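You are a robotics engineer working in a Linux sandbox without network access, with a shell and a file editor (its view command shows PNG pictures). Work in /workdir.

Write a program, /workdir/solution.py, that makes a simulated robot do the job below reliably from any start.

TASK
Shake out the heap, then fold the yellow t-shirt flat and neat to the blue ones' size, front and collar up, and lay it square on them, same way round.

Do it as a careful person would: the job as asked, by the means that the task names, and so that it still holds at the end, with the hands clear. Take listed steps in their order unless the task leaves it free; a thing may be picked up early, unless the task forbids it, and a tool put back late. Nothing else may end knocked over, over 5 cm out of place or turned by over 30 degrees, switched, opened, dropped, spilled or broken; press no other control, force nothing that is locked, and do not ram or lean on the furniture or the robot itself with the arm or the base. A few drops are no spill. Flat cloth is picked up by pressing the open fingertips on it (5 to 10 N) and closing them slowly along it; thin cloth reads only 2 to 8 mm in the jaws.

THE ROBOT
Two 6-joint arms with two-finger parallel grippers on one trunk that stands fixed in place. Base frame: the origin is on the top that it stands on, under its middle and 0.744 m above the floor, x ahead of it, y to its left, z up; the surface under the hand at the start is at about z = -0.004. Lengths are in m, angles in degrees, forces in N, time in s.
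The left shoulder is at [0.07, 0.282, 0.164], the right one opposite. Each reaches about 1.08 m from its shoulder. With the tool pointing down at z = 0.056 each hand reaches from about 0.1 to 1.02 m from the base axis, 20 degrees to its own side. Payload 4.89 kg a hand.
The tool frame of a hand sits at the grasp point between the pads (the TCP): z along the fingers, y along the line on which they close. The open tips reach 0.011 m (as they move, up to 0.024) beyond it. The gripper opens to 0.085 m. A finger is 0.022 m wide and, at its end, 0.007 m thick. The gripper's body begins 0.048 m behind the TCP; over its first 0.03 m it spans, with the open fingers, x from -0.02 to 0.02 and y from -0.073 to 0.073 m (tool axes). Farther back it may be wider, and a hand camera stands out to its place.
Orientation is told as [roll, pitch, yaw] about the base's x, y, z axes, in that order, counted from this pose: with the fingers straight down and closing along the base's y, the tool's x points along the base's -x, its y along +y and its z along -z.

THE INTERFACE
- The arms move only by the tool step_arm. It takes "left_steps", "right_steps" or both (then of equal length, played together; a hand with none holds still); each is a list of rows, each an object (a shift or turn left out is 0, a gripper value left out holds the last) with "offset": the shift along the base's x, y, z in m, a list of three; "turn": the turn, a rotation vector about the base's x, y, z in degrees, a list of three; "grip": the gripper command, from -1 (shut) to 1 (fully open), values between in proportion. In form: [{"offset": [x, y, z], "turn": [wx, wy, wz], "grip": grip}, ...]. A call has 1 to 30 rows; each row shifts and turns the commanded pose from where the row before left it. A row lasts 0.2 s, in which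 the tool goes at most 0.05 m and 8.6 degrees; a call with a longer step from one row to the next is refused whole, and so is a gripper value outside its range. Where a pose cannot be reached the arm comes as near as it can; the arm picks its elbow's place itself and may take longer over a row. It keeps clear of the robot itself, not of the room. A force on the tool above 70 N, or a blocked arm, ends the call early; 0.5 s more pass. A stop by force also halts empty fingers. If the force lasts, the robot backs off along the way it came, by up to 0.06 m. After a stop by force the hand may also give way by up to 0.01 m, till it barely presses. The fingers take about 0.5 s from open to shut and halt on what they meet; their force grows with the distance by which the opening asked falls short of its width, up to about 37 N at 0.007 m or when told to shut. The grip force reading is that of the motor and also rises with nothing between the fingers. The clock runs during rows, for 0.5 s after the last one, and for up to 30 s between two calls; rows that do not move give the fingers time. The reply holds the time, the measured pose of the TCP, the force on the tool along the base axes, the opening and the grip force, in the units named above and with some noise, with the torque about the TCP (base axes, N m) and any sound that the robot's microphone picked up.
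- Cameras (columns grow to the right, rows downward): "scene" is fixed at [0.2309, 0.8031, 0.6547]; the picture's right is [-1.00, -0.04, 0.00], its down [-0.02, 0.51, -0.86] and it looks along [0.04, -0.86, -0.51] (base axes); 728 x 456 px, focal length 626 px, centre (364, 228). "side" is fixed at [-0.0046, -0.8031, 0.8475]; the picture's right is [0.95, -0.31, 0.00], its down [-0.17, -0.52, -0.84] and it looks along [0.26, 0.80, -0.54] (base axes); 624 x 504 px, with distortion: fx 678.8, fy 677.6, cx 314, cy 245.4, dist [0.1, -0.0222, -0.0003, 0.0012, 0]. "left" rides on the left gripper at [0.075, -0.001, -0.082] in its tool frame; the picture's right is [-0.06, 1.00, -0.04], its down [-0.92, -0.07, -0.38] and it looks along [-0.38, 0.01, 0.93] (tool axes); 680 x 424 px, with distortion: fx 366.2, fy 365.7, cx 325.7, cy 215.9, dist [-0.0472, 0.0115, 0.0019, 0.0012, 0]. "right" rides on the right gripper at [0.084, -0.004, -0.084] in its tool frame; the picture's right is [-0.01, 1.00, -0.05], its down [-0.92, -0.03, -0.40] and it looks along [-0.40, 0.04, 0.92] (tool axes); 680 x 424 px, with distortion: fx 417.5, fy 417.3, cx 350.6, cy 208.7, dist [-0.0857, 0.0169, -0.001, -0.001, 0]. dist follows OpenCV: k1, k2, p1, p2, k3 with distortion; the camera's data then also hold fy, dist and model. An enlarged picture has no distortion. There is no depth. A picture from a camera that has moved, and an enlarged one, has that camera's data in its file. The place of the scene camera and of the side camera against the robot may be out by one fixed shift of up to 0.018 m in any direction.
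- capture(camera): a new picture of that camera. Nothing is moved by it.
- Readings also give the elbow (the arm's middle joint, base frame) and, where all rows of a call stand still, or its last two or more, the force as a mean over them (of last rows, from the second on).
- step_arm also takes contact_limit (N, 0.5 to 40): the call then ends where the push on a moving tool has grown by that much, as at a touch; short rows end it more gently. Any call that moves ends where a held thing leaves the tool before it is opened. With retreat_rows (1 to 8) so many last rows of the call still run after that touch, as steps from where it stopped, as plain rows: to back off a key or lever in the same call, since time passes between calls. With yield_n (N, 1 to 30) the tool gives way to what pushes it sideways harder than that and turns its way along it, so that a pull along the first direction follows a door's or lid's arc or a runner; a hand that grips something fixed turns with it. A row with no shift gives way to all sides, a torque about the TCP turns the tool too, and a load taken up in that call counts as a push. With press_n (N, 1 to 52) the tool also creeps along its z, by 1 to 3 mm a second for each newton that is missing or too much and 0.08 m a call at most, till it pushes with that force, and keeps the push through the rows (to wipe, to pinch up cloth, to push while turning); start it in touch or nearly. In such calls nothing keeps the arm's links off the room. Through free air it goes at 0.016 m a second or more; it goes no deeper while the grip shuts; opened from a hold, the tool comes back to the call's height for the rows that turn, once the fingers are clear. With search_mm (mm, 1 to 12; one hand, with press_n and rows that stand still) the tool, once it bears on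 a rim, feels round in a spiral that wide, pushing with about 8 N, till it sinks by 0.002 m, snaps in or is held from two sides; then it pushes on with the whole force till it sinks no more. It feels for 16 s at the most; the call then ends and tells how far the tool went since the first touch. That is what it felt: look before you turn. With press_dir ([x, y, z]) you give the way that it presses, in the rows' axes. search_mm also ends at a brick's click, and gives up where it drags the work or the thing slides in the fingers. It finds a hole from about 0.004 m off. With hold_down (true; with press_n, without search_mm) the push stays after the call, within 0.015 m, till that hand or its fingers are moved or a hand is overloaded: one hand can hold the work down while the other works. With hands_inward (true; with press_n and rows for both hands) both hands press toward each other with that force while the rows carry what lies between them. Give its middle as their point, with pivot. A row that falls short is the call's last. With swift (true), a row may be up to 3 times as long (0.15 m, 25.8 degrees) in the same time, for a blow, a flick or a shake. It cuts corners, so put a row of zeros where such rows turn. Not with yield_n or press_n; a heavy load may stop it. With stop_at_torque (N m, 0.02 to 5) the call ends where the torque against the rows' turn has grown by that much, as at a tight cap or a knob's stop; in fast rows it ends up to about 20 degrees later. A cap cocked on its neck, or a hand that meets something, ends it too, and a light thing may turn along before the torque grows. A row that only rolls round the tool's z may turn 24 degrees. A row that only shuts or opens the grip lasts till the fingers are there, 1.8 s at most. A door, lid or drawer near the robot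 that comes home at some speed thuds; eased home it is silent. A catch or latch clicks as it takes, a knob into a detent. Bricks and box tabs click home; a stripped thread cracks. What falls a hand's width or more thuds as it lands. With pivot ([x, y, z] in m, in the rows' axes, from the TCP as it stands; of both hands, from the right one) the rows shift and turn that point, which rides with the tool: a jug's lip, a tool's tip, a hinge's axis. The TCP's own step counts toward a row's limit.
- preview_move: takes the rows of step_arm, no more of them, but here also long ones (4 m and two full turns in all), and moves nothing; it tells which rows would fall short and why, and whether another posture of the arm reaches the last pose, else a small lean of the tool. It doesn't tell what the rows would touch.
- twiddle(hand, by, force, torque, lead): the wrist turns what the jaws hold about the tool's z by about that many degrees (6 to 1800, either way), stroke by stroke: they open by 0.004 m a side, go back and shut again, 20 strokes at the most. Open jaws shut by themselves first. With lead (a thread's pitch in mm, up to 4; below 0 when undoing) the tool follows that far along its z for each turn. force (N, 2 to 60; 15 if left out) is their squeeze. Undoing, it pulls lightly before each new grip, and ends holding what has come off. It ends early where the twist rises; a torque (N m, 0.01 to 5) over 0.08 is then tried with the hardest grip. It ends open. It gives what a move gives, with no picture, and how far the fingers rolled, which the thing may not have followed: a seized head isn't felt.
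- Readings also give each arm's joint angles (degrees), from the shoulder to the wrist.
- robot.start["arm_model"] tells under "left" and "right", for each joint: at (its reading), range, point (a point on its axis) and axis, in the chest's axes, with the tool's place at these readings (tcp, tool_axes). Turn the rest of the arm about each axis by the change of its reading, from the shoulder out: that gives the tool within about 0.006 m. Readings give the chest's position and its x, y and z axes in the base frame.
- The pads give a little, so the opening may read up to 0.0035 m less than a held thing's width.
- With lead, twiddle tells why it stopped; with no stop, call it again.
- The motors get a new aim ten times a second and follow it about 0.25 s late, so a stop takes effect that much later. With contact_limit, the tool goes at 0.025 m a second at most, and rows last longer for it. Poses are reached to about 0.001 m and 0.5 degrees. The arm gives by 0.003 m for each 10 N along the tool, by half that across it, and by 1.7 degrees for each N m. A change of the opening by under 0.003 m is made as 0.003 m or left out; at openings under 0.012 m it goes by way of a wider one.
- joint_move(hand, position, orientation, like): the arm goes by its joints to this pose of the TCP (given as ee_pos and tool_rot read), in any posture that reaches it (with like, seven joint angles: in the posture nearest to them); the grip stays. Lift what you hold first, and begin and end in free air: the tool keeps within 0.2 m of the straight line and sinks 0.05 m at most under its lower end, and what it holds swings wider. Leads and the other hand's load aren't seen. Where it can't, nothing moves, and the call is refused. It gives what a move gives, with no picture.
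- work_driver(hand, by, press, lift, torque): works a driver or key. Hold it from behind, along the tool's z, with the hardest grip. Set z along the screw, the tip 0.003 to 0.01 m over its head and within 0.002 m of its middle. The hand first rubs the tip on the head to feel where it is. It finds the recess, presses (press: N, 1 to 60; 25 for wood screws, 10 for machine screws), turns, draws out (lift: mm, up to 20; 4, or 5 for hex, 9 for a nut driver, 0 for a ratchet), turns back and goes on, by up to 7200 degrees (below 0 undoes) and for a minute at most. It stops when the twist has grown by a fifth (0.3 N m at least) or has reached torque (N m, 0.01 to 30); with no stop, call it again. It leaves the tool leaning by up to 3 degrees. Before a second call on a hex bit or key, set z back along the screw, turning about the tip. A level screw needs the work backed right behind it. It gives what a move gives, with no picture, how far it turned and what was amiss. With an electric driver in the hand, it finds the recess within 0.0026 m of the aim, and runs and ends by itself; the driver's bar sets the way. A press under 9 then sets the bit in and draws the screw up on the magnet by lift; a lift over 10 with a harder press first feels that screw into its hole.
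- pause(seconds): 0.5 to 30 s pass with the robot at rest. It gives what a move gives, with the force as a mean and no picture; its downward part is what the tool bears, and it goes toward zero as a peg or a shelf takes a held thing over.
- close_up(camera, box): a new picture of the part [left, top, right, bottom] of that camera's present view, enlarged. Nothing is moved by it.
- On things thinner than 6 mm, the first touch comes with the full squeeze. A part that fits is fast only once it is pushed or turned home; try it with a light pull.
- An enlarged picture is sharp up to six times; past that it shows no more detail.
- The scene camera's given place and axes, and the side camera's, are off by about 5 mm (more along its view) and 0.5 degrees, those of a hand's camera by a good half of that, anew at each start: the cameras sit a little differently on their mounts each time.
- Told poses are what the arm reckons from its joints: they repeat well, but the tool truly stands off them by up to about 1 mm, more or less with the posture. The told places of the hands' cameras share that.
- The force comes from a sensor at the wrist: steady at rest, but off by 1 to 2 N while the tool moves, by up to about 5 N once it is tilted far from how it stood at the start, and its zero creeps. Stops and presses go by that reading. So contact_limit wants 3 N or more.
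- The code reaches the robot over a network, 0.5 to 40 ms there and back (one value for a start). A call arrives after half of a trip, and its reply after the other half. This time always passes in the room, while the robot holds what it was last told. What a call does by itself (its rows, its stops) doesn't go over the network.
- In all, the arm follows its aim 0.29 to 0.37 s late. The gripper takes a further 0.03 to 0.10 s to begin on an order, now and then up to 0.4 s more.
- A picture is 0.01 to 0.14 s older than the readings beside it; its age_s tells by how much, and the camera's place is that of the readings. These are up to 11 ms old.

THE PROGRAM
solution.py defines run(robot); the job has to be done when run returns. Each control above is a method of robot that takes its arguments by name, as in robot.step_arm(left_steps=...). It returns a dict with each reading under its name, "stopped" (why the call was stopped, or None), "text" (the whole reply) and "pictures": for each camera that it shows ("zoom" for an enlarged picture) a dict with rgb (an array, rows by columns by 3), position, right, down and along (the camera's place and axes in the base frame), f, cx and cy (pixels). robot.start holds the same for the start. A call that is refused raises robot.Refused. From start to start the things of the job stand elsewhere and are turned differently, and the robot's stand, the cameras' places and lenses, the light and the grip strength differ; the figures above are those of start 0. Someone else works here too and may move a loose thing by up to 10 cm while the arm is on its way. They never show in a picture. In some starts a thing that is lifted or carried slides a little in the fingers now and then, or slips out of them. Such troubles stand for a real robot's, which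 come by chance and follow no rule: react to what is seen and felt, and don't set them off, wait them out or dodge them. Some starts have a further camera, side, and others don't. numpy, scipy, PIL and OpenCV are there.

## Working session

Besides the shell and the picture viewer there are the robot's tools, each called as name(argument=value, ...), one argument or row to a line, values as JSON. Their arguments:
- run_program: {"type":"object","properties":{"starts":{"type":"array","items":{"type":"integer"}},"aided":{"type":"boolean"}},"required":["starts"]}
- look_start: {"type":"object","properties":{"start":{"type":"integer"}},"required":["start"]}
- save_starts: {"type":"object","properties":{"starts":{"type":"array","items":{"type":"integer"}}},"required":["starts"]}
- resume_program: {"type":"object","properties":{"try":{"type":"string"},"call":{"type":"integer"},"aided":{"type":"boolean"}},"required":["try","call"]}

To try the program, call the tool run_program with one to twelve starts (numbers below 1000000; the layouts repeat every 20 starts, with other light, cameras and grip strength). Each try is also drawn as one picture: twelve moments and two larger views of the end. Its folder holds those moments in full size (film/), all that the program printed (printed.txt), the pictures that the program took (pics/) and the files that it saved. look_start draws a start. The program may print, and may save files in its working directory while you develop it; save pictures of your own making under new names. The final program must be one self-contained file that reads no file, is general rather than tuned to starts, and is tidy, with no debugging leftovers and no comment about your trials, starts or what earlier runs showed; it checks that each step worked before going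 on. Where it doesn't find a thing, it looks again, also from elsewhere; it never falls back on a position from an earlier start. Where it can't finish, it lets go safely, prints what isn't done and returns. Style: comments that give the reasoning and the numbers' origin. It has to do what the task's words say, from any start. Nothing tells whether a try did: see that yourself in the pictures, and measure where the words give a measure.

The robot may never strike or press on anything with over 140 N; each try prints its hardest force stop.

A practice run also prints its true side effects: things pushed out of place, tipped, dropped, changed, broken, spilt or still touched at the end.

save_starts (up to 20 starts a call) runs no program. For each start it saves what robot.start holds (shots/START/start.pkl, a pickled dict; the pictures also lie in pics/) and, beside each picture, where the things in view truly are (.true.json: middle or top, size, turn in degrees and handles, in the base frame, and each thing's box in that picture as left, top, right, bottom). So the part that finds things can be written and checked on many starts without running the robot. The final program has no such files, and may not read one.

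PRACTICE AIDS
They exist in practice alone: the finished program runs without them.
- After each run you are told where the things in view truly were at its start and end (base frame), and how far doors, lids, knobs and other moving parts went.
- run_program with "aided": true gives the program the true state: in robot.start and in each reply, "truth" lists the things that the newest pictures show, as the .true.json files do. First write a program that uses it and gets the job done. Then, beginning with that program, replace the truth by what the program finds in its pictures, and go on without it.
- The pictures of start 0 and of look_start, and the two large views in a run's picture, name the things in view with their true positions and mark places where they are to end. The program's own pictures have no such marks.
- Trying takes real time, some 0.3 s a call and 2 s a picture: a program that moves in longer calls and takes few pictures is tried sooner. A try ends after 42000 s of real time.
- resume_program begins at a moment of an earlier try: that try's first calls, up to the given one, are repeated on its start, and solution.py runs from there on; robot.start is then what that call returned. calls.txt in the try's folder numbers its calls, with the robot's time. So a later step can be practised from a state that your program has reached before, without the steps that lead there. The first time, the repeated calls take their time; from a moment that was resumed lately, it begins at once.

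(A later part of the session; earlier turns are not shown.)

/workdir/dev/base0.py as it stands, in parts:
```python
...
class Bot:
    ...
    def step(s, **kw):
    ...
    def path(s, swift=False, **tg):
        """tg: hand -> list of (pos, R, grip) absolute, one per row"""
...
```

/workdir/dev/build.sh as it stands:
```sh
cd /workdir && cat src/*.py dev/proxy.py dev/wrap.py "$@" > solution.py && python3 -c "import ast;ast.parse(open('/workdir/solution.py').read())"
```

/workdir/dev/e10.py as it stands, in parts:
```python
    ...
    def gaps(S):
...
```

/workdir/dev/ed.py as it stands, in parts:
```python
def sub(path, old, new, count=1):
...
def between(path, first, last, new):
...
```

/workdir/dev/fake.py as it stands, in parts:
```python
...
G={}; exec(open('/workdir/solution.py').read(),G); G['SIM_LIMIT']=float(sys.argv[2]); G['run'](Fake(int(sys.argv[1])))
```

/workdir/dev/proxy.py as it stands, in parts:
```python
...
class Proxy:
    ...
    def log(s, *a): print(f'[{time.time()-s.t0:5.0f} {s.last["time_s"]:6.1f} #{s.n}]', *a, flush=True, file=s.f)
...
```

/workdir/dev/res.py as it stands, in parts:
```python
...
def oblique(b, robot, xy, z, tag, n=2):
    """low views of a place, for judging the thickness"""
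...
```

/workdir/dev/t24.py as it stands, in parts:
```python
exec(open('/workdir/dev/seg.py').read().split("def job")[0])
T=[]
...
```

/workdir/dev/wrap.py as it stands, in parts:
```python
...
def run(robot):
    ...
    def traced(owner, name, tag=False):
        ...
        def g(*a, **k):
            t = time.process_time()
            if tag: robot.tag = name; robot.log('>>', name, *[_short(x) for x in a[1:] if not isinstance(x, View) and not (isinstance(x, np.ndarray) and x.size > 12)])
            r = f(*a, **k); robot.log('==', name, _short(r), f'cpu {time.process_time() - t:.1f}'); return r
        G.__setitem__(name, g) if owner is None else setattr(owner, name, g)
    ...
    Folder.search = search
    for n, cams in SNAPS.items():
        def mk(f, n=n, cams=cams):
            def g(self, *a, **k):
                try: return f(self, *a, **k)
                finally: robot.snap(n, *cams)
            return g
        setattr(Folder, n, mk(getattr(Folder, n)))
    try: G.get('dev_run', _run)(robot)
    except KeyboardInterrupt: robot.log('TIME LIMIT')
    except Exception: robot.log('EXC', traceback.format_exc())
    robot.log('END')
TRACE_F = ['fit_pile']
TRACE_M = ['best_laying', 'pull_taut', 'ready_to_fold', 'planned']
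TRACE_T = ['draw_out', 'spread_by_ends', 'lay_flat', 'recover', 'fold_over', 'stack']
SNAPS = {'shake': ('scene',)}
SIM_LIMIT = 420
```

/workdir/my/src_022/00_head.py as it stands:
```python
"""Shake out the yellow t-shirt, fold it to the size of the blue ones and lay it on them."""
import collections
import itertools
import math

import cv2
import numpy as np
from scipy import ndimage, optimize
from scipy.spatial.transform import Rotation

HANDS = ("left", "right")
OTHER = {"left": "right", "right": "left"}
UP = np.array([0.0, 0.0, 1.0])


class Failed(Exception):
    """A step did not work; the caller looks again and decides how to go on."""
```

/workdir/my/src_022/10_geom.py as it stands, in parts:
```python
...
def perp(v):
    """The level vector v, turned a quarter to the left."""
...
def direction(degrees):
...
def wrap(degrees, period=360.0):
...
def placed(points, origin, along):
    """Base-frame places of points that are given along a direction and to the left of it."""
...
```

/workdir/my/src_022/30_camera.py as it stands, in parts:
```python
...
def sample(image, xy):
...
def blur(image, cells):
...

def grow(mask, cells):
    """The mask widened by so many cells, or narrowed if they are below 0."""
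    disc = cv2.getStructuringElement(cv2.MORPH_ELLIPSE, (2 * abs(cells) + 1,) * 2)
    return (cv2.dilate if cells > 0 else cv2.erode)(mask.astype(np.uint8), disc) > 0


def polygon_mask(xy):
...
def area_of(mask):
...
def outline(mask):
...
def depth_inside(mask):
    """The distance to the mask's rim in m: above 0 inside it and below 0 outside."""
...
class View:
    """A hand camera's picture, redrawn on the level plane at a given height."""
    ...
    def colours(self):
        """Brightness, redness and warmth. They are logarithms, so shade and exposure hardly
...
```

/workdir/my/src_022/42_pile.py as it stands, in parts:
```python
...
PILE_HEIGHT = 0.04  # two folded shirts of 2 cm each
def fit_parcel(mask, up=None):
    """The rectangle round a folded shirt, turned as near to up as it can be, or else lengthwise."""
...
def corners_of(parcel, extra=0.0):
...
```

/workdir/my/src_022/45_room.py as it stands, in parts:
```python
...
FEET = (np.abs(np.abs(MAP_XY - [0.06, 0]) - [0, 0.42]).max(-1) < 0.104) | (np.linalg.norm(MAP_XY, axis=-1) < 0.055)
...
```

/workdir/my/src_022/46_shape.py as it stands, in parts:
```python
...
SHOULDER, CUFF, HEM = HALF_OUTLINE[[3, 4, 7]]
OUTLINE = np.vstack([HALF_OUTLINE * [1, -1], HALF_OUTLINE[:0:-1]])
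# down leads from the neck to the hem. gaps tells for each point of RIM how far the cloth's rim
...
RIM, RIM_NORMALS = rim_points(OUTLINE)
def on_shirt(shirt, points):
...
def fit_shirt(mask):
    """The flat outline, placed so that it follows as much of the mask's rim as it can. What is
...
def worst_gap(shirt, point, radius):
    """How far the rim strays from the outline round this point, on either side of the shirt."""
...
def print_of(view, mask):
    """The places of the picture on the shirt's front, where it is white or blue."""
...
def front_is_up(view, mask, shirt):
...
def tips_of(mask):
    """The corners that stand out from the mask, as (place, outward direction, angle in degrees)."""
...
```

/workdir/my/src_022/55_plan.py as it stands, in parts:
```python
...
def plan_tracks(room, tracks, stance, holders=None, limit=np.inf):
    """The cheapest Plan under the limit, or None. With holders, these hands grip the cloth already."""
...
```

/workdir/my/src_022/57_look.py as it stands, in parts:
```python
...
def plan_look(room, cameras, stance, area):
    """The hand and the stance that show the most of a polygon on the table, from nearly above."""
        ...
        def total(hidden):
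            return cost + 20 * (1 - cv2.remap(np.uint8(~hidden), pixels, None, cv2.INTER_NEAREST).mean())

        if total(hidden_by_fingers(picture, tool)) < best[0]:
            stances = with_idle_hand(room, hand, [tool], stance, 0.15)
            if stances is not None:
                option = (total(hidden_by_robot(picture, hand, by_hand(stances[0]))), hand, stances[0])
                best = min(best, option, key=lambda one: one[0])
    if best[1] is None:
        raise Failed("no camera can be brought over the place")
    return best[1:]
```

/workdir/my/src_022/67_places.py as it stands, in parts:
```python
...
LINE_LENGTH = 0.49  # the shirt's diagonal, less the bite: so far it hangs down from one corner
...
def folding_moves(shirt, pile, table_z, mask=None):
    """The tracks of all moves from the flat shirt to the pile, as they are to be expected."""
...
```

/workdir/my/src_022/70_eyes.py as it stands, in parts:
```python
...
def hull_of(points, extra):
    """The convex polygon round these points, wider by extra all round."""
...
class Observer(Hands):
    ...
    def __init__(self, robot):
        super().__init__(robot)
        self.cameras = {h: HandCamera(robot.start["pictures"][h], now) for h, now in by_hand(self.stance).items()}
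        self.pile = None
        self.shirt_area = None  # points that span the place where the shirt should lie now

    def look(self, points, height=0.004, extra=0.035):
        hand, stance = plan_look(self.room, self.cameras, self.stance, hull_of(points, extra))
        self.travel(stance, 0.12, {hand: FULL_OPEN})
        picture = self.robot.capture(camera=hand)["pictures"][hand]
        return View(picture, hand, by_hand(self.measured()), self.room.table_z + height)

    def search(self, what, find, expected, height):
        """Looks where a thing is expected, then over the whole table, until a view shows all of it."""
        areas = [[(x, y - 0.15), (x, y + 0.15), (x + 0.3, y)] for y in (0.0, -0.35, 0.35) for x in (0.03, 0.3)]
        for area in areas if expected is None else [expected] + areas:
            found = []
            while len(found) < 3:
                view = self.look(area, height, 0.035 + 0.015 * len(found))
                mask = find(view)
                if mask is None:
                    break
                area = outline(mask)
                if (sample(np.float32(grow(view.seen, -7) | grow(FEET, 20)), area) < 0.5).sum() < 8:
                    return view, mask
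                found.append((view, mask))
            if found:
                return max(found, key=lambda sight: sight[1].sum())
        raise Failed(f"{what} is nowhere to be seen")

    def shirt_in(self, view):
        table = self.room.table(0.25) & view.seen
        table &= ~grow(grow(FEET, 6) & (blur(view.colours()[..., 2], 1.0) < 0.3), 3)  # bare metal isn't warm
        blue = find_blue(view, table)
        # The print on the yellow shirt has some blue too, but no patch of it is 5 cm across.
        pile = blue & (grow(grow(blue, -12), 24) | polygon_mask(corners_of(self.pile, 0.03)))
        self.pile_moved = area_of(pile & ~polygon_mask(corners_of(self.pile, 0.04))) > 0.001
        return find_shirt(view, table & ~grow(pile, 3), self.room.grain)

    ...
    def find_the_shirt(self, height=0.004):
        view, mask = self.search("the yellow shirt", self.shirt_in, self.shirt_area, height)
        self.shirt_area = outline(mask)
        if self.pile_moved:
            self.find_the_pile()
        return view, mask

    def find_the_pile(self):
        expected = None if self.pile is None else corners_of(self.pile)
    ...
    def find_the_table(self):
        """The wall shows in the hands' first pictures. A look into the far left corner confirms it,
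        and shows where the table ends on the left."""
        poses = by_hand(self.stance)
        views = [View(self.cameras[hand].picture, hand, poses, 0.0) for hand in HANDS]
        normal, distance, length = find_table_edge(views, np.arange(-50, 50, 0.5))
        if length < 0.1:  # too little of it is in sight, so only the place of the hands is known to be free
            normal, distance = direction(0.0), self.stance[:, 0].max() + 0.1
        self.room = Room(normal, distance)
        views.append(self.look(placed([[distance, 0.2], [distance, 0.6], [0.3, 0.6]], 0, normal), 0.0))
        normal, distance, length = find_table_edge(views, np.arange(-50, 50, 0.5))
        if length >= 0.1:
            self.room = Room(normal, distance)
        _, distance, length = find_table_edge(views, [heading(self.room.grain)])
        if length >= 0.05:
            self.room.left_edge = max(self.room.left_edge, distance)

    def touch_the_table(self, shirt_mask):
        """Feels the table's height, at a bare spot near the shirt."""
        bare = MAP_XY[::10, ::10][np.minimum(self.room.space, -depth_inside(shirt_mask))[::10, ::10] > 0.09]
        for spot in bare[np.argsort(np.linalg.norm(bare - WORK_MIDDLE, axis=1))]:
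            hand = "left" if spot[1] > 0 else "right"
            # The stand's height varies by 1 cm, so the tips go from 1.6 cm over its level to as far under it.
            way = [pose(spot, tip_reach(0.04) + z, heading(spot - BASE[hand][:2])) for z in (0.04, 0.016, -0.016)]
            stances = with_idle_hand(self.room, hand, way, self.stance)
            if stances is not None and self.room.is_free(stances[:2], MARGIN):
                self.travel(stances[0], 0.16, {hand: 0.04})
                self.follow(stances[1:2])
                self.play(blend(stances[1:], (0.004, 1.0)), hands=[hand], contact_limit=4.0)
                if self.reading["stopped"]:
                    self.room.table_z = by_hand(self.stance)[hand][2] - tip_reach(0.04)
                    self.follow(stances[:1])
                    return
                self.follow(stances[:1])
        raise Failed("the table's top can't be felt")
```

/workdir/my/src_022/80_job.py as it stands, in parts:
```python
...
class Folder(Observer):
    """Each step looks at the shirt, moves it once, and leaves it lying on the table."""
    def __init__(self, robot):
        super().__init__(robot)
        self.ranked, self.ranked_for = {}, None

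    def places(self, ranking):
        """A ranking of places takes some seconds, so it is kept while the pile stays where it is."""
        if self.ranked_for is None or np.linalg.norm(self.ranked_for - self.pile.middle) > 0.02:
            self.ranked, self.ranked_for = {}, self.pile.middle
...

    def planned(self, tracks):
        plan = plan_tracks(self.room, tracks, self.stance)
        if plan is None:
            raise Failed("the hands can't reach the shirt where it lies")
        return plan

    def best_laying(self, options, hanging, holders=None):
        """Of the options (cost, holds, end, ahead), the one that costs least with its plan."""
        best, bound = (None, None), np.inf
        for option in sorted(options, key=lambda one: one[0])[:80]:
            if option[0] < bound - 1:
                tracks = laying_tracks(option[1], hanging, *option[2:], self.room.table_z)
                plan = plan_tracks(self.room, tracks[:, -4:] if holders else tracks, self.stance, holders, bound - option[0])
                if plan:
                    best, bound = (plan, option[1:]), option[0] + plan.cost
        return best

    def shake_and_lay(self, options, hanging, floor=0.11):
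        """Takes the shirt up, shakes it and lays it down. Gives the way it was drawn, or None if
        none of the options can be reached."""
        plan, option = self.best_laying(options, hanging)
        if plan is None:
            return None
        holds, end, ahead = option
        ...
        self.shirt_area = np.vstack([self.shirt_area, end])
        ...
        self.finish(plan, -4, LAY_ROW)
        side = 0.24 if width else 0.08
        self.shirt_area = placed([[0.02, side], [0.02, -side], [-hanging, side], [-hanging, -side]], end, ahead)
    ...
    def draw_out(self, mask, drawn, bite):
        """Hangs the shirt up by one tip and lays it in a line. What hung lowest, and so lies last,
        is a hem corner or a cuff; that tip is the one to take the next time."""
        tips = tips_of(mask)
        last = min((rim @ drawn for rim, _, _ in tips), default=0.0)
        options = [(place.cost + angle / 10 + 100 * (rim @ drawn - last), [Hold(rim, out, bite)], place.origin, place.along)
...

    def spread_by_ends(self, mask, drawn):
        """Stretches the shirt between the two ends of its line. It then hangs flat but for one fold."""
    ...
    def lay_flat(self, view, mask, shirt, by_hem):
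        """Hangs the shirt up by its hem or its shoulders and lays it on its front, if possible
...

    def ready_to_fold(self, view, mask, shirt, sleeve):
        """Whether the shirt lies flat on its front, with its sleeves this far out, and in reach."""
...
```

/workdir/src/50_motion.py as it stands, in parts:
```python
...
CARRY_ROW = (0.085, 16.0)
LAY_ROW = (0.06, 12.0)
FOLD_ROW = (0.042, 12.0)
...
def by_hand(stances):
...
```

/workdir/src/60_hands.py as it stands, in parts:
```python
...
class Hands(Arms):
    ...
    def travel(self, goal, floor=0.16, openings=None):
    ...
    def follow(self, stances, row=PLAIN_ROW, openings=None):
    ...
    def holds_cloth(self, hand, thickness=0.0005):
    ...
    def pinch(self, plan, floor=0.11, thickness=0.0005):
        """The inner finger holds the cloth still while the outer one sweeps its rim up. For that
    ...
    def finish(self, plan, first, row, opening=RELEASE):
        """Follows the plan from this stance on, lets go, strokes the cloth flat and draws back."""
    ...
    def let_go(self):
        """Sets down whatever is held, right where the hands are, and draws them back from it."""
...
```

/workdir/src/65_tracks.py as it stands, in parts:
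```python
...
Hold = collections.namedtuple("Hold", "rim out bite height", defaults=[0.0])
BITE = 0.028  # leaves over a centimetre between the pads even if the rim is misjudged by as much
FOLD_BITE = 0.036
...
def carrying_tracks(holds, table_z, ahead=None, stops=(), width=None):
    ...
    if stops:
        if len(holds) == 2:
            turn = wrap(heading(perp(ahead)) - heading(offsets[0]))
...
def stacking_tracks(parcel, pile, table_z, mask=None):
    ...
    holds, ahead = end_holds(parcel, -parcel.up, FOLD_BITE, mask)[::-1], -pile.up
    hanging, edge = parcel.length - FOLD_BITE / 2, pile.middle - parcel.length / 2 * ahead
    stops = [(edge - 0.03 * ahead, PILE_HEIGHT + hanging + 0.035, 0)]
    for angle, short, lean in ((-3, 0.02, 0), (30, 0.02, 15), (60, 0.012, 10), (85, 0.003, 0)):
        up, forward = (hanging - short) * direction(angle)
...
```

```bash
cd /workdir && cat > /tmp/edit2.py <<'EOF'
import sys; sys.path.insert(0,'/workdir/dev')
from ed import sub, between
sub('src/65_tracks.py','parcel.length - FOLD_BITE / 2, pile.middle','parcel.length - FOLD_BITE, pile.middle')
sub('src/65_tracks.py','PILE_HEIGHT + hanging + 0.035','PILE_HEIGHT + hanging + 0.04')
sub('src/65_tracks.py','((-3, 0.02, 0), (30, 0.02, 15), (60, 0.012, 10), (85, 0.003, 0))','((-3, 0.015, 0), (30, 0.015, 15), (60, 0.007, 10), (85, -0.002, 0))')
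# camera helper
sub('src/30_camera.py','''def grow(mask, cells):
    """The mask widened by so many cells, or narrowed if they are below 0."""
    disc = cv2.getStructuringElement(cv2.MORPH_ELLIPSE, (2 * abs(cells) + 1,) * 2)
    return (cv2.dilate if cells > 0 else cv2.erode)(mask.astype(np.uint8), disc) > 0
''','''def disc(cells):
    return cv2.getStructuringElement(cv2.MORPH_ELLIPSE, (2 * cells + 1,) * 2)


def grow(mask, cells):
    """The mask widened by so many cells, or narrowed if they are below 0."""
    return (cv2.dilate if cells > 0 else cv2.erode)(mask.astype(np.uint8), disc(abs(cells))) > 0
''')
open('src/47_checks.py','w').write('''

# ---------------------------------------------------------------------------- judging the work

def crease_area(view, mask, darkness):
    """The area of the narrow shadows that pleats cast, where they are darker by this share."""
    shadows = cv2.morphologyEx(blur(view.colours()[..., 0], 2.0), cv2.MORPH_BLACKHAT, disc(10))
    return area_of((shadows > darkness) & grow(mask, -8))


def lies_flat(view, mask, shirt, lays):
    """Whether the shirt lies smooth on its front, with its sleeves out. A cuff that is turned under
    ends up inside the folds, so less is asked of the sleeves with each lay that hasn't freed it."""
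    body = np.abs(RIM[:, 1]) < HEM[1] + 0.001
    across = (outline(mask) - shirt.neck) @ perp(shirt.down)
    seamless = polygon_mask(on_shirt(shirt, [[0.03, -0.11], [0.03, 0.11], [0.39, 0.11], [0.39, -0.11]]))
    return (not front_is_up(view, mask, shirt)
            and shirt.matched[body].mean() >= 0.8 and np.abs(shirt.gaps[body]).max() <= 0.022
            and min(across.max(), -across.min()) >= 0.2 - 0.012 * lays
            and crease_area(view, mask & seamless, 0.2) < 0.0006 + 0.0004 * lays)  # a pleat makes 20 square cm


def folded_square(view, mask, up, length, width, tolerance):
    """The Parcel of a shirt that is folded square to this size. Raises Failed if it isn't."""
    parcel = fit_parcel(mask, up)
    if max(abs(parcel.length - length), abs(parcel.width - width)) > tolerance:
        raise Failed(f"the folded shirt measures {parcel.length:.3f} by {parcel.width:.3f} m, "
                     f"not {length:.3f} by {width:.3f} m")
    if (mask & ~polygon_mask(corners_of(parcel, 0.6 * tolerance))).any():
        raise Failed("something sticks out of the folded shirt")
    if area_of(mask) < 0.9 * parcel.length * parcel.width:  # the sloping shoulders leave 5 % empty
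        raise Failed("the folded shirt isn't square")
    return parcel


def check_on_pile(view, mask, pile):
    """Raises Failed unless the shirt lies as the task asks. It allows 2.5 cm, and the cameras may be
    out by 3 mm."""
    tolerance, axes = 0.022, np.transpose([pile.up, perp(pile.up)])
    top = folded_square(view, mask, pile.up, pile.length, pile.width, tolerance)
    if np.abs((corners_of(top) - corners_of(pile)) @ axes).max() > tolerance:
        raise Failed("the shirt's edges are off those of the pile")
    # The print lies straight below the collar, so it tells whether that is on top, and in the middle.
    picture = (print_of(view, mask) - top.middle - top.length / 2 * top.up) @ axes
    if len(picture) < 30 or np.abs(np.median(picture, 0) - [-PRINT_DEPTH, 0]).max() > 0.025:
        raise Failed("the collar isn't on top, in the middle of its end")

''')
sub('src/47_checks.py','def folded_square(view, mask,','def folded_square(mask,'); sub('src/47_checks.py','folded_square(view, mask,','folded_square(mask,')
sub('src/46_shape.py','''OUTLINE = np.vstack([HALF''','''PRINT_DEPTH = 0.14  # from the collar's end down to the middle of the print's white and blue
OUTLINE = np.vstack([HALF''')
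# eyes
between('src/70_eyes.py','    def search','    def shirt_in','''    def search(self, what, find, expected, height):
        """Looks where a thing is expected, then over the whole table, until a view shows all of it."""
        areas = [[(x, y - 0.15), (x, y + 0.15), (x + 0.3, y)] for y in (0.0, -0.35, 0.35) for x in (0.03, 0.3)]
        for area in areas if expected is None else [expected] + areas:
            found = []
            while len(found) < 3:
                view = self.look(area, height, 0.035 + 0.015 * len(found))
                mask = view and find(view)
                if mask is None:
                    break
                area = outline(mask)
                if (sample(np.float32(grow(view.seen, -7) | grow(FEET, 20)), area) < 0.5).sum() < 8:
                    return view, mask
                found.append((view, mask))
            if found:
                return max(found, key=lambda sight: sight[1].sum())
        raise Failed(f"{what} is nowhere to be seen")

''')
sub('src/70_eyes.py','''        hand, stance = plan_look(self.room, self.cameras, self.stance, hull_of(points, extra))
''','''        """A View of the place that these points span, or None if no camera can be brought over it."""
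        hand, stance = plan_look(self.room, self.cameras, self.stance, hull_of(points, extra))
        if hand is None:
            return None
''')
sub('src/57_look.py','''    if best[1] is None:
        raise Failed("no camera can be brought over the place")
''','')
sub('src/70_eyes.py','''        self.pile = None
''','''        self.pile, self.pile_moved = None, False
''')
sub('src/70_eyes.py','self.pile_moved = area_of','self.pile_moved |= area_of')
sub('src/70_eyes.py','''            self.find_the_pile()
        return view, mask''','''            self.find_the_pile()
            # As long as the shirt may hide a part of the pile, its new place isn't known for sure.
            self.pile_moved = (mask & polygon_mask(corners_of(self.pile, 0.01))).any()
        return view, mask''')
sub('src/70_eyes.py','''        raise Failed("the table's top can't be felt")
''','''        raise Failed("the table's top can't be felt")

    def survey(self):
        self.find_the_table()
        self.find_the_pile()
        self.touch_the_table(self.find_the_shirt()[1])
''')
sub('src/70_eyes.py','''        poses = by_hand(self.stance)
        views = [View(self.cameras[hand].picture, hand, poses, 0.0) for hand in HANDS]
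''','''        views = [View(self.cameras[hand].picture, hand, by_hand(self.first_stance), 0.0) for hand in HANDS]
''')
sub('src/70_eyes.py','direction(0.0), self.stance[:, 0].max() + 0.1','direction(0.0), self.first_stance[:, 0].max() + 0.1')
sub('src/70_eyes.py','''        self.cameras = {h''','''        self.first_stance = self.stance
        self.cameras = {h''')
# job
J='src/80_job.py'
sub(J,'''        self.ranked, self.ranked_for = {}, None

''','''        self.ranked, self.ranked_for = {}, None
        self.tried = []  # where the hands have gone for the shirt in vain since it was last lifted
        self.tolerance = 0.018  # for the folds on the table

''')
between(J,'    def planned','    def best_laying','')
between(J,'    def shake_and_lay','        if len(holds) == 2:','''    def take_up(self, options, hanging, floor):
        """Pinches the shirt for the best of the options; gives that and its plan, or two Nones.
        Where a pinch has missed, it bites deeper the next time; after that, the place is left alone."""
        def tries(hold):
            return sum(np.linalg.norm(hold.rim - rim) < 0.03 for rim in self.tried)

        options = [(cost, [hold._replace(bite=hold.bite + 0.012 * tries(hold)) for hold in holds], end, ahead)
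                   for cost, holds, end, ahead in options if max(map(tries, holds)) < 2]
        plan, option = self.best_laying(options, hanging)
        if plan:
            self.tried += [hold.rim for hold in option[0]]
            if not self.pinch(plan, floor):
                raise Missed
            self.tried = []
        return plan, option

    def shake_and_lay(self, options, hanging, floor=0.11):
        """Takes the shirt up, shakes it and lays it down. Gives the way it was drawn, or None if
        none of the options can be reached."""
        plan, option = self.take_up(options, hanging, floor)
        if plan is None:
            return None
        holds, end, ahead = option
        self.shirt_area = np.vstack([self.shirt_area, end])
        self.follow(plan.stances[3:-4], CARRY_ROW)
''')
sub(J,'side = 0.24 if width else 0.08','side = 0.24 if len(holds) == 2 else 0.08')
between(J,'        tips = tips_of(mask)\n        last','    def spread_by_ends','''        tips, pile = tips_of(mask), depth_inside(polygon_mask(corners_of(self.pile)))
        last = min((rim @ drawn for rim, _, _ in tips), default=0.0)
        options = []
        for rim, out, angle in tips:
            on_pile = sample(pile, rim - bite * out)[0] > 0  # then the fingers stay clear of the blue cloth
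            holds = [Hold(rim, out, bite, (PILE_HEIGHT + 0.005) * on_pile)]
            options += [(place.cost + angle / 10 + 100 * (rim @ drawn - last) + 20 * on_pile, holds, place.origin, place.along)
                        for place in self.places(line_places)[:8]]
        return self.shake_and_lay(options, LINE_LENGTH, 0.16)

''')
between(J,'    def ready_to_fold',None,'''    def ready_to_fold(self, view, mask, shirt, lays):
        return lies_flat(view, mask, shirt, lays) and all(
            plan_tracks(self.room, tracks, self.stance) for tracks in folding_moves(shirt, self.pile, self.room.table_z, mask))

    def shake_out(self):
        """Works the shirt from any state to lying flat on its front; gives its mask and its shape."""
        drawn = self.free_the_hands()  # the way that the shirt was last laid
        hung = lays = 0  # how often in a row it was laid by one hand, or flat
        for _ in range(20):
            view, mask = self.find_the_shirt()
            shirt, laid = fit_shirt(mask), None
            # A crumpled shirt covers under half of its 0.145 square metres, and its rim follows the
            # outline for less than 0.7 m, by chance.
            known = area_of(mask) > 0.075 and shirt.matched.sum() > 68
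            if known and self.ready_to_fold(view, mask, shirt, lays):
                return mask, shirt
            try:
                for by_hem, corner in ((True, HEM), (False, SHOULDER)):
                    if known and lays < 6 and laid is None and worst_gap(shirt, corner, 0.06) < 0.03:
                        laid = self.lay_flat(view, mask, shirt, by_hem)
                lays = 0 if laid is None else lays + 1
                if laid is None and hung >= 2:
                    laid = self.spread_by_ends(mask, drawn)
                drawn = self.draw_out(mask, drawn, BITE if drawn.any() else 0.04) if laid is None else laid
                hung = hung + 1 if laid is None else 0
            except Missed:
                continue
            if drawn is None:
                self.tried = []
                raise Failed("no tip of the shirt can be caught")
        raise Failed("the shirt doesn't come to lie flat")

    def free_the_hands(self):
        """If the shirt has slipped from one hand, the other lays it in a line. Else it is set down."""
        holders = [hand for hand in HANDS if self.holds_cloth(hand)]
        now = by_hand(self.stance)[holders[0]] if len(holders) == 1 else None
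        if now is not None and now[2] > 0.08:
            hold = Hold(now[:2], direction(now[3] + 90), BITE)
            options = [(place.cost, [hold], place.origin, place.along) for place in self.places(line_places)]
            plan, option = self.best_laying(options, LINE_LENGTH, holders)
            if plan:
                self.travel(plan.stances[0], 0.4)
                self.finish(plan, 1, LAY_ROW)
                self.shirt_area = np.array([option[1], option[1] - LINE_LENGTH * option[2]])
                return option[2]
        self.let_go()
        return np.zeros(2)

    def pinch_layers(self, tracks_for, mask, thickness):
        """Pinches the shirt, looking again after a miss. The last time, less thickness will do."""
        for least in (thickness, thickness, thickness / 3):
            plan = plan_tracks(self.room, tracks_for(mask), self.stance)
            if plan is None:
                raise Failed("the hands can't reach the shirt where it lies")
            if self.pinch(plan, thickness=least):
                return plan
            mask = self.find_the_shirt(0.007)[1]
        raise Failed("the fingers don't catch the cloth")

    def fold(self, mask, shirt):
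        """Both sides go in over the back, then the hem goes up to the collar. Two layers of cloth
        read at least 1.5 mm in the jaws, and four layers 2.1 mm."""
        table_z, length, width = self.room.table_z, HEM[0] * shirt.size, self.pile.width
        self.tolerance += 0.002  # so that the shirt gets onto the pile in the end, even if not at its best
        for side in (1, -1):
            plan = self.pinch_layers(functools.partial(side_fold_tracks, shirt, side, width, table_z), mask, 0.0015)
            self.finish(plan, 3, FOLD_ROW)
            view, mask = self.find_the_shirt(0.007)
        strip = folded_square(mask, -shirt.down, length, width, self.tolerance)
        if abs((strip.middle - shirt.neck) @ perp(strip.up)) > self.tolerance:
            raise Failed("the collar is off the middle of the folded shirt")
        self.finish(self.pinch_layers(functools.partial(half_fold_tracks, strip, table_z), mask, 0.0021), 3, FOLD_ROW)
        view, mask = self.find_the_shirt(0.012)
        if crease_area(view, mask, 0.25) > self.tolerance / 10:  # a crumpled hem makes 40 square cm
            raise Failed("the folded shirt isn't smooth")
        return mask, folded_square(mask, strip.up, length / 2 + 0.008, width, self.tolerance)

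    def stack(self, mask, parcel):
        """Carries the folded shirt onto the pile. Its eight layers read 5 mm or more in the jaws, which
        open wide at the end so that they spread the fold out again."""
        self.find_the_pile()
        plan = self.pinch_layers(functools.partial(stacking_tracks, parcel, self.pile, self.room.table_z), mask, 0.005)
        self.follow(plan.stances[3:7], FOLD_ROW)
        self.finish(plan, 7, (0.03, 8.3), 0.06)
        self.shirt_area = corners_of(self.pile)

    def insist(self, step, attempts, until):
        """Repeats a step that fails, so often at most, and not after that time on the robot's clock."""
        for left in reversed(range(attempts)):
            try:
                return step()
            except Failed as failure:
                if not left or self.reading["time_s"] > until:
                    raise
                print("Trying again:", failure)

    def fold_and_check(self):
        self.insist(lambda: self.stack(*self.fold(*self.shake_out())), 10, 1400)
        check_on_pile(*self.find_the_shirt(PILE_HEIGHT + 0.015), self.pile)

    def work(self):
        """Once through takes about 200 s. A shirt that lies badly on the pile is only taken off again
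        while there is ample time to get it back there."""
        self.insist(self.survey, 3, 300)
        self.insist(self.fold_and_check, 3, 800)


def run(robot):
    folder = Folder(robot)
    try:
        folder.work()
    except Failed as failure:
        print("Not done: the shirt doesn't lie neatly folded on the pile:", failure)
        with contextlib.suppress(Failed):
            folder.let_go()
''')
sub('src/00_head.py','import collections\n','import collections\nimport contextlib\nimport functools\n')
sub('src/00_head.py','''decides how to go on."""
''','''decides how to go on."""


class Missed(Exception):
    """A pinch caught nothing, and has left the shirt as it was."""
''')
EOF
python3 /tmp/edit2.py; cat src/80_job.py | head -90
```

```text
# ---------------------------------------------------------------------------- the job

class Folder(Observer):
    """Each step looks at the shirt, moves it once, and leaves it lying on the table."""

    def __init__(self, robot):
        super().__init__(robot)
        self.ranked, self.ranked_for = {}, None
        self.tried = []  # where the hands have gone for the shirt in vain since it was last lifted
        self.tolerance = 0.018  # for the folds on the table

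    def places(self, ranking):
        """A ranking of places takes some seconds, so it is kept while the pile stays where it is."""
        if self.ranked_for is None or np.linalg.norm(self.ranked_for - self.pile.middle) > 0.02:
            self.ranked, self.ranked_for = {}, self.pile.middle
        if ranking not in self.ranked:
            self.ranked[ranking] = ranking(self.room, self.stance, self.pile)
        return self.ranked[ranking]

    def best_laying(self, options, hanging, holders=None):
        """Of the options (cost, holds, end, ahead), the one that costs least with its plan."""
        best, bound = (None, None), np.inf
        for option in sorted(options, key=lambda one: one[0])[:80]:
            if option[0] < bound - 1:
                tracks = laying_tracks(option[1], hanging, *option[2:], self.room.table_z)
                plan = plan_tracks(self.room, tracks[:, -4:] if holders else tracks, self.stance, holders, bound - option[0])
                if plan:
                    best, bound = (plan, option[1:]), option[0] + plan.cost
        return best

    def take_up(self, options, hanging, floor):
        """Pinches the shirt for the best of the options; gives that and its plan, or two Nones.
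        Where a pinch has missed, it bites deeper the next time; after that, the place is left alone."""
        def tries(hold):
            return sum(np.linalg.norm(hold.rim - rim) < 0.03 for rim in self.tried)

        options = [(cost, [hold._replace(bite=hold.bite + 0.012 * tries(hold)) for hold in holds], end, ahead)
                   for cost, holds, end, ahead in options if max(map(tries, holds)) < 2]
        plan, option = self.best_laying(options, hanging)
        if plan:
            self.tried += [hold.rim for hold in option[0]]
            if not self.pinch(plan, floor):
                raise Missed
            self.tried = []
        return plan, option

    def shake_and_lay(self, options, hanging, floor=0.11):
        """Takes the shirt up, shakes it and lays it down. Gives the way it was drawn, or None if
        none of the options can be reached."""
        plan, option = self.take_up(options, hanging, floor)
        if plan is None:
            return None
        holds, end, ahead = option
        self.shirt_area = np.vstack([self.shirt_area, end])
        self.follow(plan.stances[3:-4], CARRY_ROW)
        if len(holds) == 2:
            tracks = laying_tracks(holds, hanging, end, ahead, self.room.table_z, self.pull_taut())
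            taut = plan_tracks(self.room, tracks[:, -4:], self.stance, plan.hands)
            if taut and self.room.is_free([self.stance, taut.stances[0]]):
                plan = taut
            self.follow(plan.stances[-5:-4])
        self.shake()
        self.finish(plan, -4, LAY_ROW)
        side = 0.24 if len(holds) == 2 else 0.08
        self.shirt_area = placed([[0.02, side], [0.02, -side], [-hanging, side], [-hanging, -side]], end, ahead)
        return ahead

    def draw_out(self, mask, drawn, bite):
        """Hangs the shirt up by one tip and lays it in a line. What hung lowest, and so lies last,
        is a hem corner or a cuff; that tip is the one to take the next time."""
        tips, pile = tips_of(mask), depth_inside(polygon_mask(corners_of(self.pile)))
        last = min((rim @ drawn for rim, _, _ in tips), default=0.0)
        options = []
        for rim, out, angle in tips:
            on_pile = sample(pile, rim - bite * out)[0] > 0  # then the fingers stay clear of the blue cloth
            holds = [Hold(rim, out, bite, (PILE_HEIGHT + 0.005) * on_pile)]
            options += [(place.cost + angle / 10 + 100 * (rim @ drawn - last) + 20 * on_pile, holds, place.origin, place.along)
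                        for place in self.places(line_places)[:8]]
        return self.shake_and_lay(options, LINE_LENGTH, 0.16)

    def spread_by_ends(self, mask, drawn):
        """Stretches the shirt between the two ends of its line. It then hangs flat but for one fold."""
        tips = sorted(tips_of(mask), key=lambda tip: tip[0] @ drawn)
        if np.linalg.norm(tips[0][0] - tips[-1][0]) < 0.43:
            return None
        holds = [Hold(rim, unit(out + sign * drawn), BITE) for (rim, out, _), sign in ((tips[0], -1), (tips[-1], 1))]
        options = [(place.cost - 2 * perp(place.along) @ unit(pair[0].rim - pair[1].rim), pair, place.origin, place.along)
                   for pair in (holds, holds[::-1]) for place in self.places(spread_places)]
```

```bash
cd /workdir && cat > /tmp/edit3.py <<'EOF'
import sys; sys.path.insert(0,'/workdir/dev')
from ed import sub, between
J='src/80_job.py'
sub(J,'''        hung = lays = 0  # how often''','''        hung, lays = int(drawn.any()), 0  # how often''')
sub('src/70_eyes.py','''        views.append(self.look(placed([[distance, 0.2], [distance, 0.6], [0.3, 0.6]], 0, normal), 0.0))
''','''        corner = self.look(placed([[distance, 0.2], [distance, 0.6], [0.3, 0.6]], 0, normal), 0.0)
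        views += [corner] if corner else []
''')
W='dev/wrap.py'
between(W,"TRACE_F = [","SNAPS =","""TRACE_F = ['fit_pile', 'crease_area', 'folded_square', 'check_on_pile']
TRACE_M = ['best_laying', 'pull_taut', 'ready_to_fold', 'pinch']
TRACE_T = ['draw_out', 'spread_by_ends', 'lay_flat', 'free_the_hands', 'fold', 'stack']
""")
sub(W,"            r = f(*a, **k); robot.log(","""            try: r = f(*a, **k)
            except Exception as e: robot.log('!!', name, repr(e)); raise
            robot.log(""")
sub(W,"    except KeyboardInterrupt:","""    except KeyboardInterrupt:""")
sub(W,"    try: G.get('dev_run', _run)(robot)\n","""    try:
        G.get('dev_run', _run)(robot)
        if 'dev_run' not in G and 'oblique' in G: oblique(state['self'], robot, state['self'].pile.middle, 0.04, 'obl')
""")
sub(W,"SNAPS = {'shake': ('scene',)}","SNAPS = {}")
EOF
python3 /tmp/edit3.py; sh dev/build.sh dev/res.py && time python3 dev/fake.py 3 90; cut -c1-200 /tmp/fake_start1/log.txt | tail -30
```

```text
[   16   67.4 #51]   5r l:[0.1954,-0.1285,0.0219] F[0.0,0.0,0.0] o2.0 r:[0.06,-0.8204,0.5498] F[0.0,0.0,0.0] o85.0 
[   16   67.4 #51] == pinch True cpu 0.0
[   16   70.1 #52]   11r swift=True l:[0.2994,-0.2123,0.5628] F[0.0,0.0,0.0] o2.0 r:[0.06,-0.8204,0.5498] F[0.0,0.0,0.0] o85.0 
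[   16   71.8 #53]   6r swift=True l:[0.2994,-0.2123,0.5628] F[0.0,0.0,0.0] o2.0 r:[0.06,-0.8204,0.5498] F[0.0,0.0,0.0] o85.0 
[   16   75.1 #54]   14r swift=True l:[0.445,0.3008,0.0322] F[0.0,0.0,0.0] o2.0 r:[0.06,-0.8204,0.5498] F[0.0,0.0,0.0] o85.0 
[   16   76.4 #55]   4r l:[0.4543,0.3355,0.0814] F[0.0,0.0,0.0] o22.0 r:[0.06,-0.8204,0.5498] F[0.0,0.0,0.0] o85.0 
[   16   76.4 #55] == draw_out [0.259, 0.966] cpu 0.1
[   16   77.9 #56]   5r swift=True l:[0.4348,0.074,0.4539] F[0.0,0.0,0.0] o85.0 r:[0.06,-0.8204,0.5498] F[0.0,0.0,0.0] o85.0 
[   16   77.9 #57]   cap left draw_out
[   17   78.8 #58]   2r swift=True l:[0.31,0.0134,0.3649] F[0.0,0.0,0.0] o85.0 r:[0.06,-0.8204,0.5498] F[0.0,0.0,0.0] o85.0 
[   17   78.8 #59]   cap left draw_out
[   18   78.8 #59] >> spread_by_ends [0.259, 0.966]
[   18   78.8 #59] == spread_by_ends None cpu 0.0
[   18   78.8 #59] >> draw_out [0.259, 0.966] 0.028
[   18   78.8 #59] == best_laying [[0.724, ['left'], '<(11, 2, 6)>'], [[[[0.206, -0.155], [0.368, -0.93], 0.028, 0.0]], [0.444, 0.287], [0.259, 0.966]]] cpu 0.0
[   18   80.3 #60]   5r swift=True l:[0.2023,-0.1501,0.0682] F[0.0,0.0,0.0] o48.0 r:[0.06,-0.8204,0.5498] F[0.0,0.0,0.0] o85.0 
[   18   81.4 #61]   3r l:[0.2023,-0.1501,0.0182] F[0.0,0.0,0.0] o48.0 r:[0.06,-0.8204,0.5498] F[0.0,0.0,0.0] o85.0 
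[   18   82.9 #62]   5r l:[0.1943,-0.1297,0.0219] F[0.0,0.0,0.0] o2.0 r:[0.06,-0.8204,0.5498] F[0.0,0.0,0.0] o85.0 
[   18   82.9 #62] == pinch True cpu 0.0
[   18   85.6 #63]   11r swift=True l:[0.2993,-0.2123,0.5627] F[0.0,0.0,0.0] o2.0 r:[0.06,-0.8204,0.5498] F[0.0,0.0,0.0] o85.0 
[   18   87.3 #64]   6r swift=True l:[0.2993,-0.2123,0.5627] F[0.0,0.0,0.0] o2.0 r:[0.06,-0.8204,0.5498] F[0.0,0.0,0.0] o85.0 
[   18   90.6 #65]   14r swift=True l:[0.4449,0.3008,0.0321] F[0.0,0.0,0.0] o2.0 r:[0.06,-0.8204,0.5498] F[0.0,0.0,0.0] o85.0 
[   18   91.9 #66]   4r l:[0.4542,0.3355,0.0813] F[0.0,0.0,0.0] o22.0 r:[0.06,-0.8204,0.5498] F[0.0,0.0,0.0] o85.0 
[   18   91.9 #66] == draw_out [0.259, 0.966] cpu 0.1
[   18   93.4 #67]   5r swift=True l:[0.4347,0.074,0.4538] F[0.0,0.0,0.0] o85.0 r:[0.06,-0.8204,0.5498] F[0.0,0.0,0.0] o85.0 
[   18   93.4 #68]   cap left draw_out
[   19   94.3 #69]   2r swift=True l:[0.3099,0.0134,0.3648] F[0.0,0.0,0.0] o85.0 r:[0.06,-0.8204,0.5498] F[0.0,0.0,0.0] o85.0 
[   19   94.3 #70]   cap left draw_out
[   20   94.3 #70] TIME LIMIT
[   20   94.3 #70] END
real	0m20.402s
user	0m20.449s
sys	0m0.204s
```

```bash
cd /workdir && time python3 dev/t20.py
```

```text
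0 pile [ 0.31 -0.33] -16 cpu 19 n 91 | 20 [ 0.32 -0.13] 60 gap 0.078 [5, 11, 2, 1] [1. 1. 1. 1.] | 20 [ 0.3  -0.12] 58 gap 0.082 [5, 11, 1, 1] [1. 1. 1. 1.]
1 pile [ 0.37 -0.07] -36 cpu 10 n 11 | 80 [0.46 0.31] -149 gap -0.010 [25, 15, 9, 16] [0.9 1.  1.  0.9] | 80 [0.47 0.31] -150 gap -0.008 [22, 15, 8, 13] [0.9 1.  0.9 1. ]
2 pile [ 0.47 -0.37] -33 cpu 17 n 97 | 10 [0.21 0.02] 1 gap 0.067 [3, 4, 1, 1] [1. 1. 1. 1.] | 10 [0.21 0.03] 4 gap 0.074 [3, 4, 1, 2] [1. 1. 1. 1.]
3 pile [ 0.4  -0.35] 4 cpu 15 n 53 | 16 [ 0.39 -0.21] 109 gap 0.035 [4, 3, 2, 3] [1. 1. 1. 1.] | 17 [ 0.41 -0.21] 111 gap 0.031 [4, 4, 2, 2] [1. 1. 1. 1.]
4 pile [ 0.29 -0.27] 12 cpu 15 n 36 | 42 [ 0.4  -0.09] 126 gap 0.037 [11, 12, 7, 3] [1. 1. 1. 1.] | 42 [ 0.41 -0.08] 127 gap 0.041 [13, 12, 8, 3] [1.  1.  1.  0.9]
5 pile [ 0.47 -0.17] 6 cpu 13 n 47 | 18 [0.4 0. ] 80 gap 0.066 [9, 2, 3, 2] [1. 1. 1. 1.] | 19 [0.23 0.15] -1 gap 0.010 [9, 2, 1, 3] [1.  1.  1.  0.8]
6 pile [ 0.39 -0.26] 38 cpu 14 n 62 | 17 [ 0.33 -0.09] 67 gap 0.012 [3, 3, 2, 1] [1. 1. 1. 1.] | 17 [ 0.3  -0.09] 63 gap 0.000 [5, 3, 3, 2] [1. 1. 1. 1.]
7 pile [ 0.37 -0.41] -10 cpu 15 n 94 | 13 [ 0.2  -0.01] 5 gap 0.066 [3, 7, 1, 1] [1. 1. 1. 1.] | 13 [0.21 0.  ] 6 gap 0.079 [3, 7, 1, 1] [1. 1. 1. 1.]
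8 pile [ 0.44 -0.32] 56 cpu 11 n 7 | 33 [ 0.37 -0.2 ] 106 gap -0.004 [8, 4, 2, 3] [1. 1. 1. 1.] | 37 [ 0.38 -0.18] 111 gap 0.011 [9, 4, 4, 3] [0.9 1.  1.  0.9]
9 pile [ 0.4  -0.25] 14 cpu 14 n 53 | 15 [ 0.37 -0.1 ] 76 gap 0.030 [4, 2, 4, 3] [1. 1. 1. 1.] | 19 [ 0.35 -0.09] 75 gap 0.043 [3, 2, 8, 2] [1.  1.  0.9 1. ]
10 pile [ 0.36 -0.43] -23 cpu 17 n 95 | 13 [0.21 0.01] -7 gap 0.058 [3, 8, 1, 1] [1. 1. 1. 1.] | 14 [0.2  0.01] 4 gap 0.076 [3, 8, 1, 2] [1. 1. 1. 1.]
11 pile [ 0.54 -0.22] -16 cpu 15 n 69 | 12 [0.2  0.04] 6 gap 0.016 [3, 3, 1, 2] [1. 1. 1. 1.] | 13 [0.19 0.05] 4 gap 0.021 [4, 3, 1, 2] [1. 1. 1. 1.]
12 pile [ 0.44 -0.25] -23 cpu 17 n 53 | 18 [ 0.36 -0.07] 77 gap 0.043 [3, 3, 5, 3] [1. 1. 1. 1.] | 19 [ 0.34 -0.07] 72 gap 0.039 [3, 3, 9, 3] [1.  1.  1.  0.9]
13 pile [ 0.32 -0.26] -20 cpu 19 n 79 | 12 [ 0.34 -0.1 ] 61 gap 0.054 [4, 5, 1, 1] [1. 1. 1. 1.] | 12 [ 0.36 -0.1 ] 65 gap 0.064 [3, 5, 2, 1] [1.  1.  1.  0.9]
14 pile [ 0.32 -0.22] -87 cpu 14 n 49 | 32 [ 0.24 -0.01] 60 gap 0.059 [8, 3, 14, 5] [1. 1. 1. 1.] | 32 [ 0.26 -0.03] 61 gap 0.042 [10, 3, 16, 4] [1.  1.  1.  0.9]
15 pile [ 0.43 -0.26] 59 cpu 14 n 74 | 16 [0.2 0.1] -8 gap 0.042 [9, 2, 1, 2] [1. 1. 1. 1.] | 16 [0.2  0.11] -5 gap 0.056 [11, 2, 1, 2] [1. 1. 1. 1.]
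16 pile [ 0.2 -0.2] -98 cpu 16 n 44 | 23 [ 0.3  -0.04] 58 gap 0.040 [3, 3, 13, 2] [1. 1. 1. 1.] | 24 [ 0.31 -0.04] 61 gap 0.051 [3, 3, 13, 2] [1. 1. 1. 1.]
17 pile [ 0.32 -0.34] -21 cpu 20 n 102 | 18 [ 0.32 -0.13] 60 gap 0.086 [5, 10, 1, 1] [1. 1. 1. 1.] | 19 [ 0.33 -0.1 ] 63 gap 0.092 [5, 10, 1, 1] [1. 1. 1. 1.]
18 pile [ 0.31 -0.19] -1 cpu 16 n 52 | 22 [ 0.35 -0.06] 73 gap 0.015 [3, 3, 8, 2] [1. 1. 1. 1.] | 23 [ 0.35 -0.05] 72 gap 0.031 [6, 3, 6, 3] [1.  1.  1.  0.9]
19 pile [ 0.23 -0.18] -17 cpu 19 n 43 | 34 [ 0.26 -0.06] 55 gap 0.015 [9, 6, 11, 4] [1. 1. 1. 1.] | 34 [ 0.26 -0.03] 61 gap 0.056 [10, 6, 16, 5] [1. 1. 1. 1.]
real	3m9.774s
user	5m58.023s
sys	0m0.151s
```

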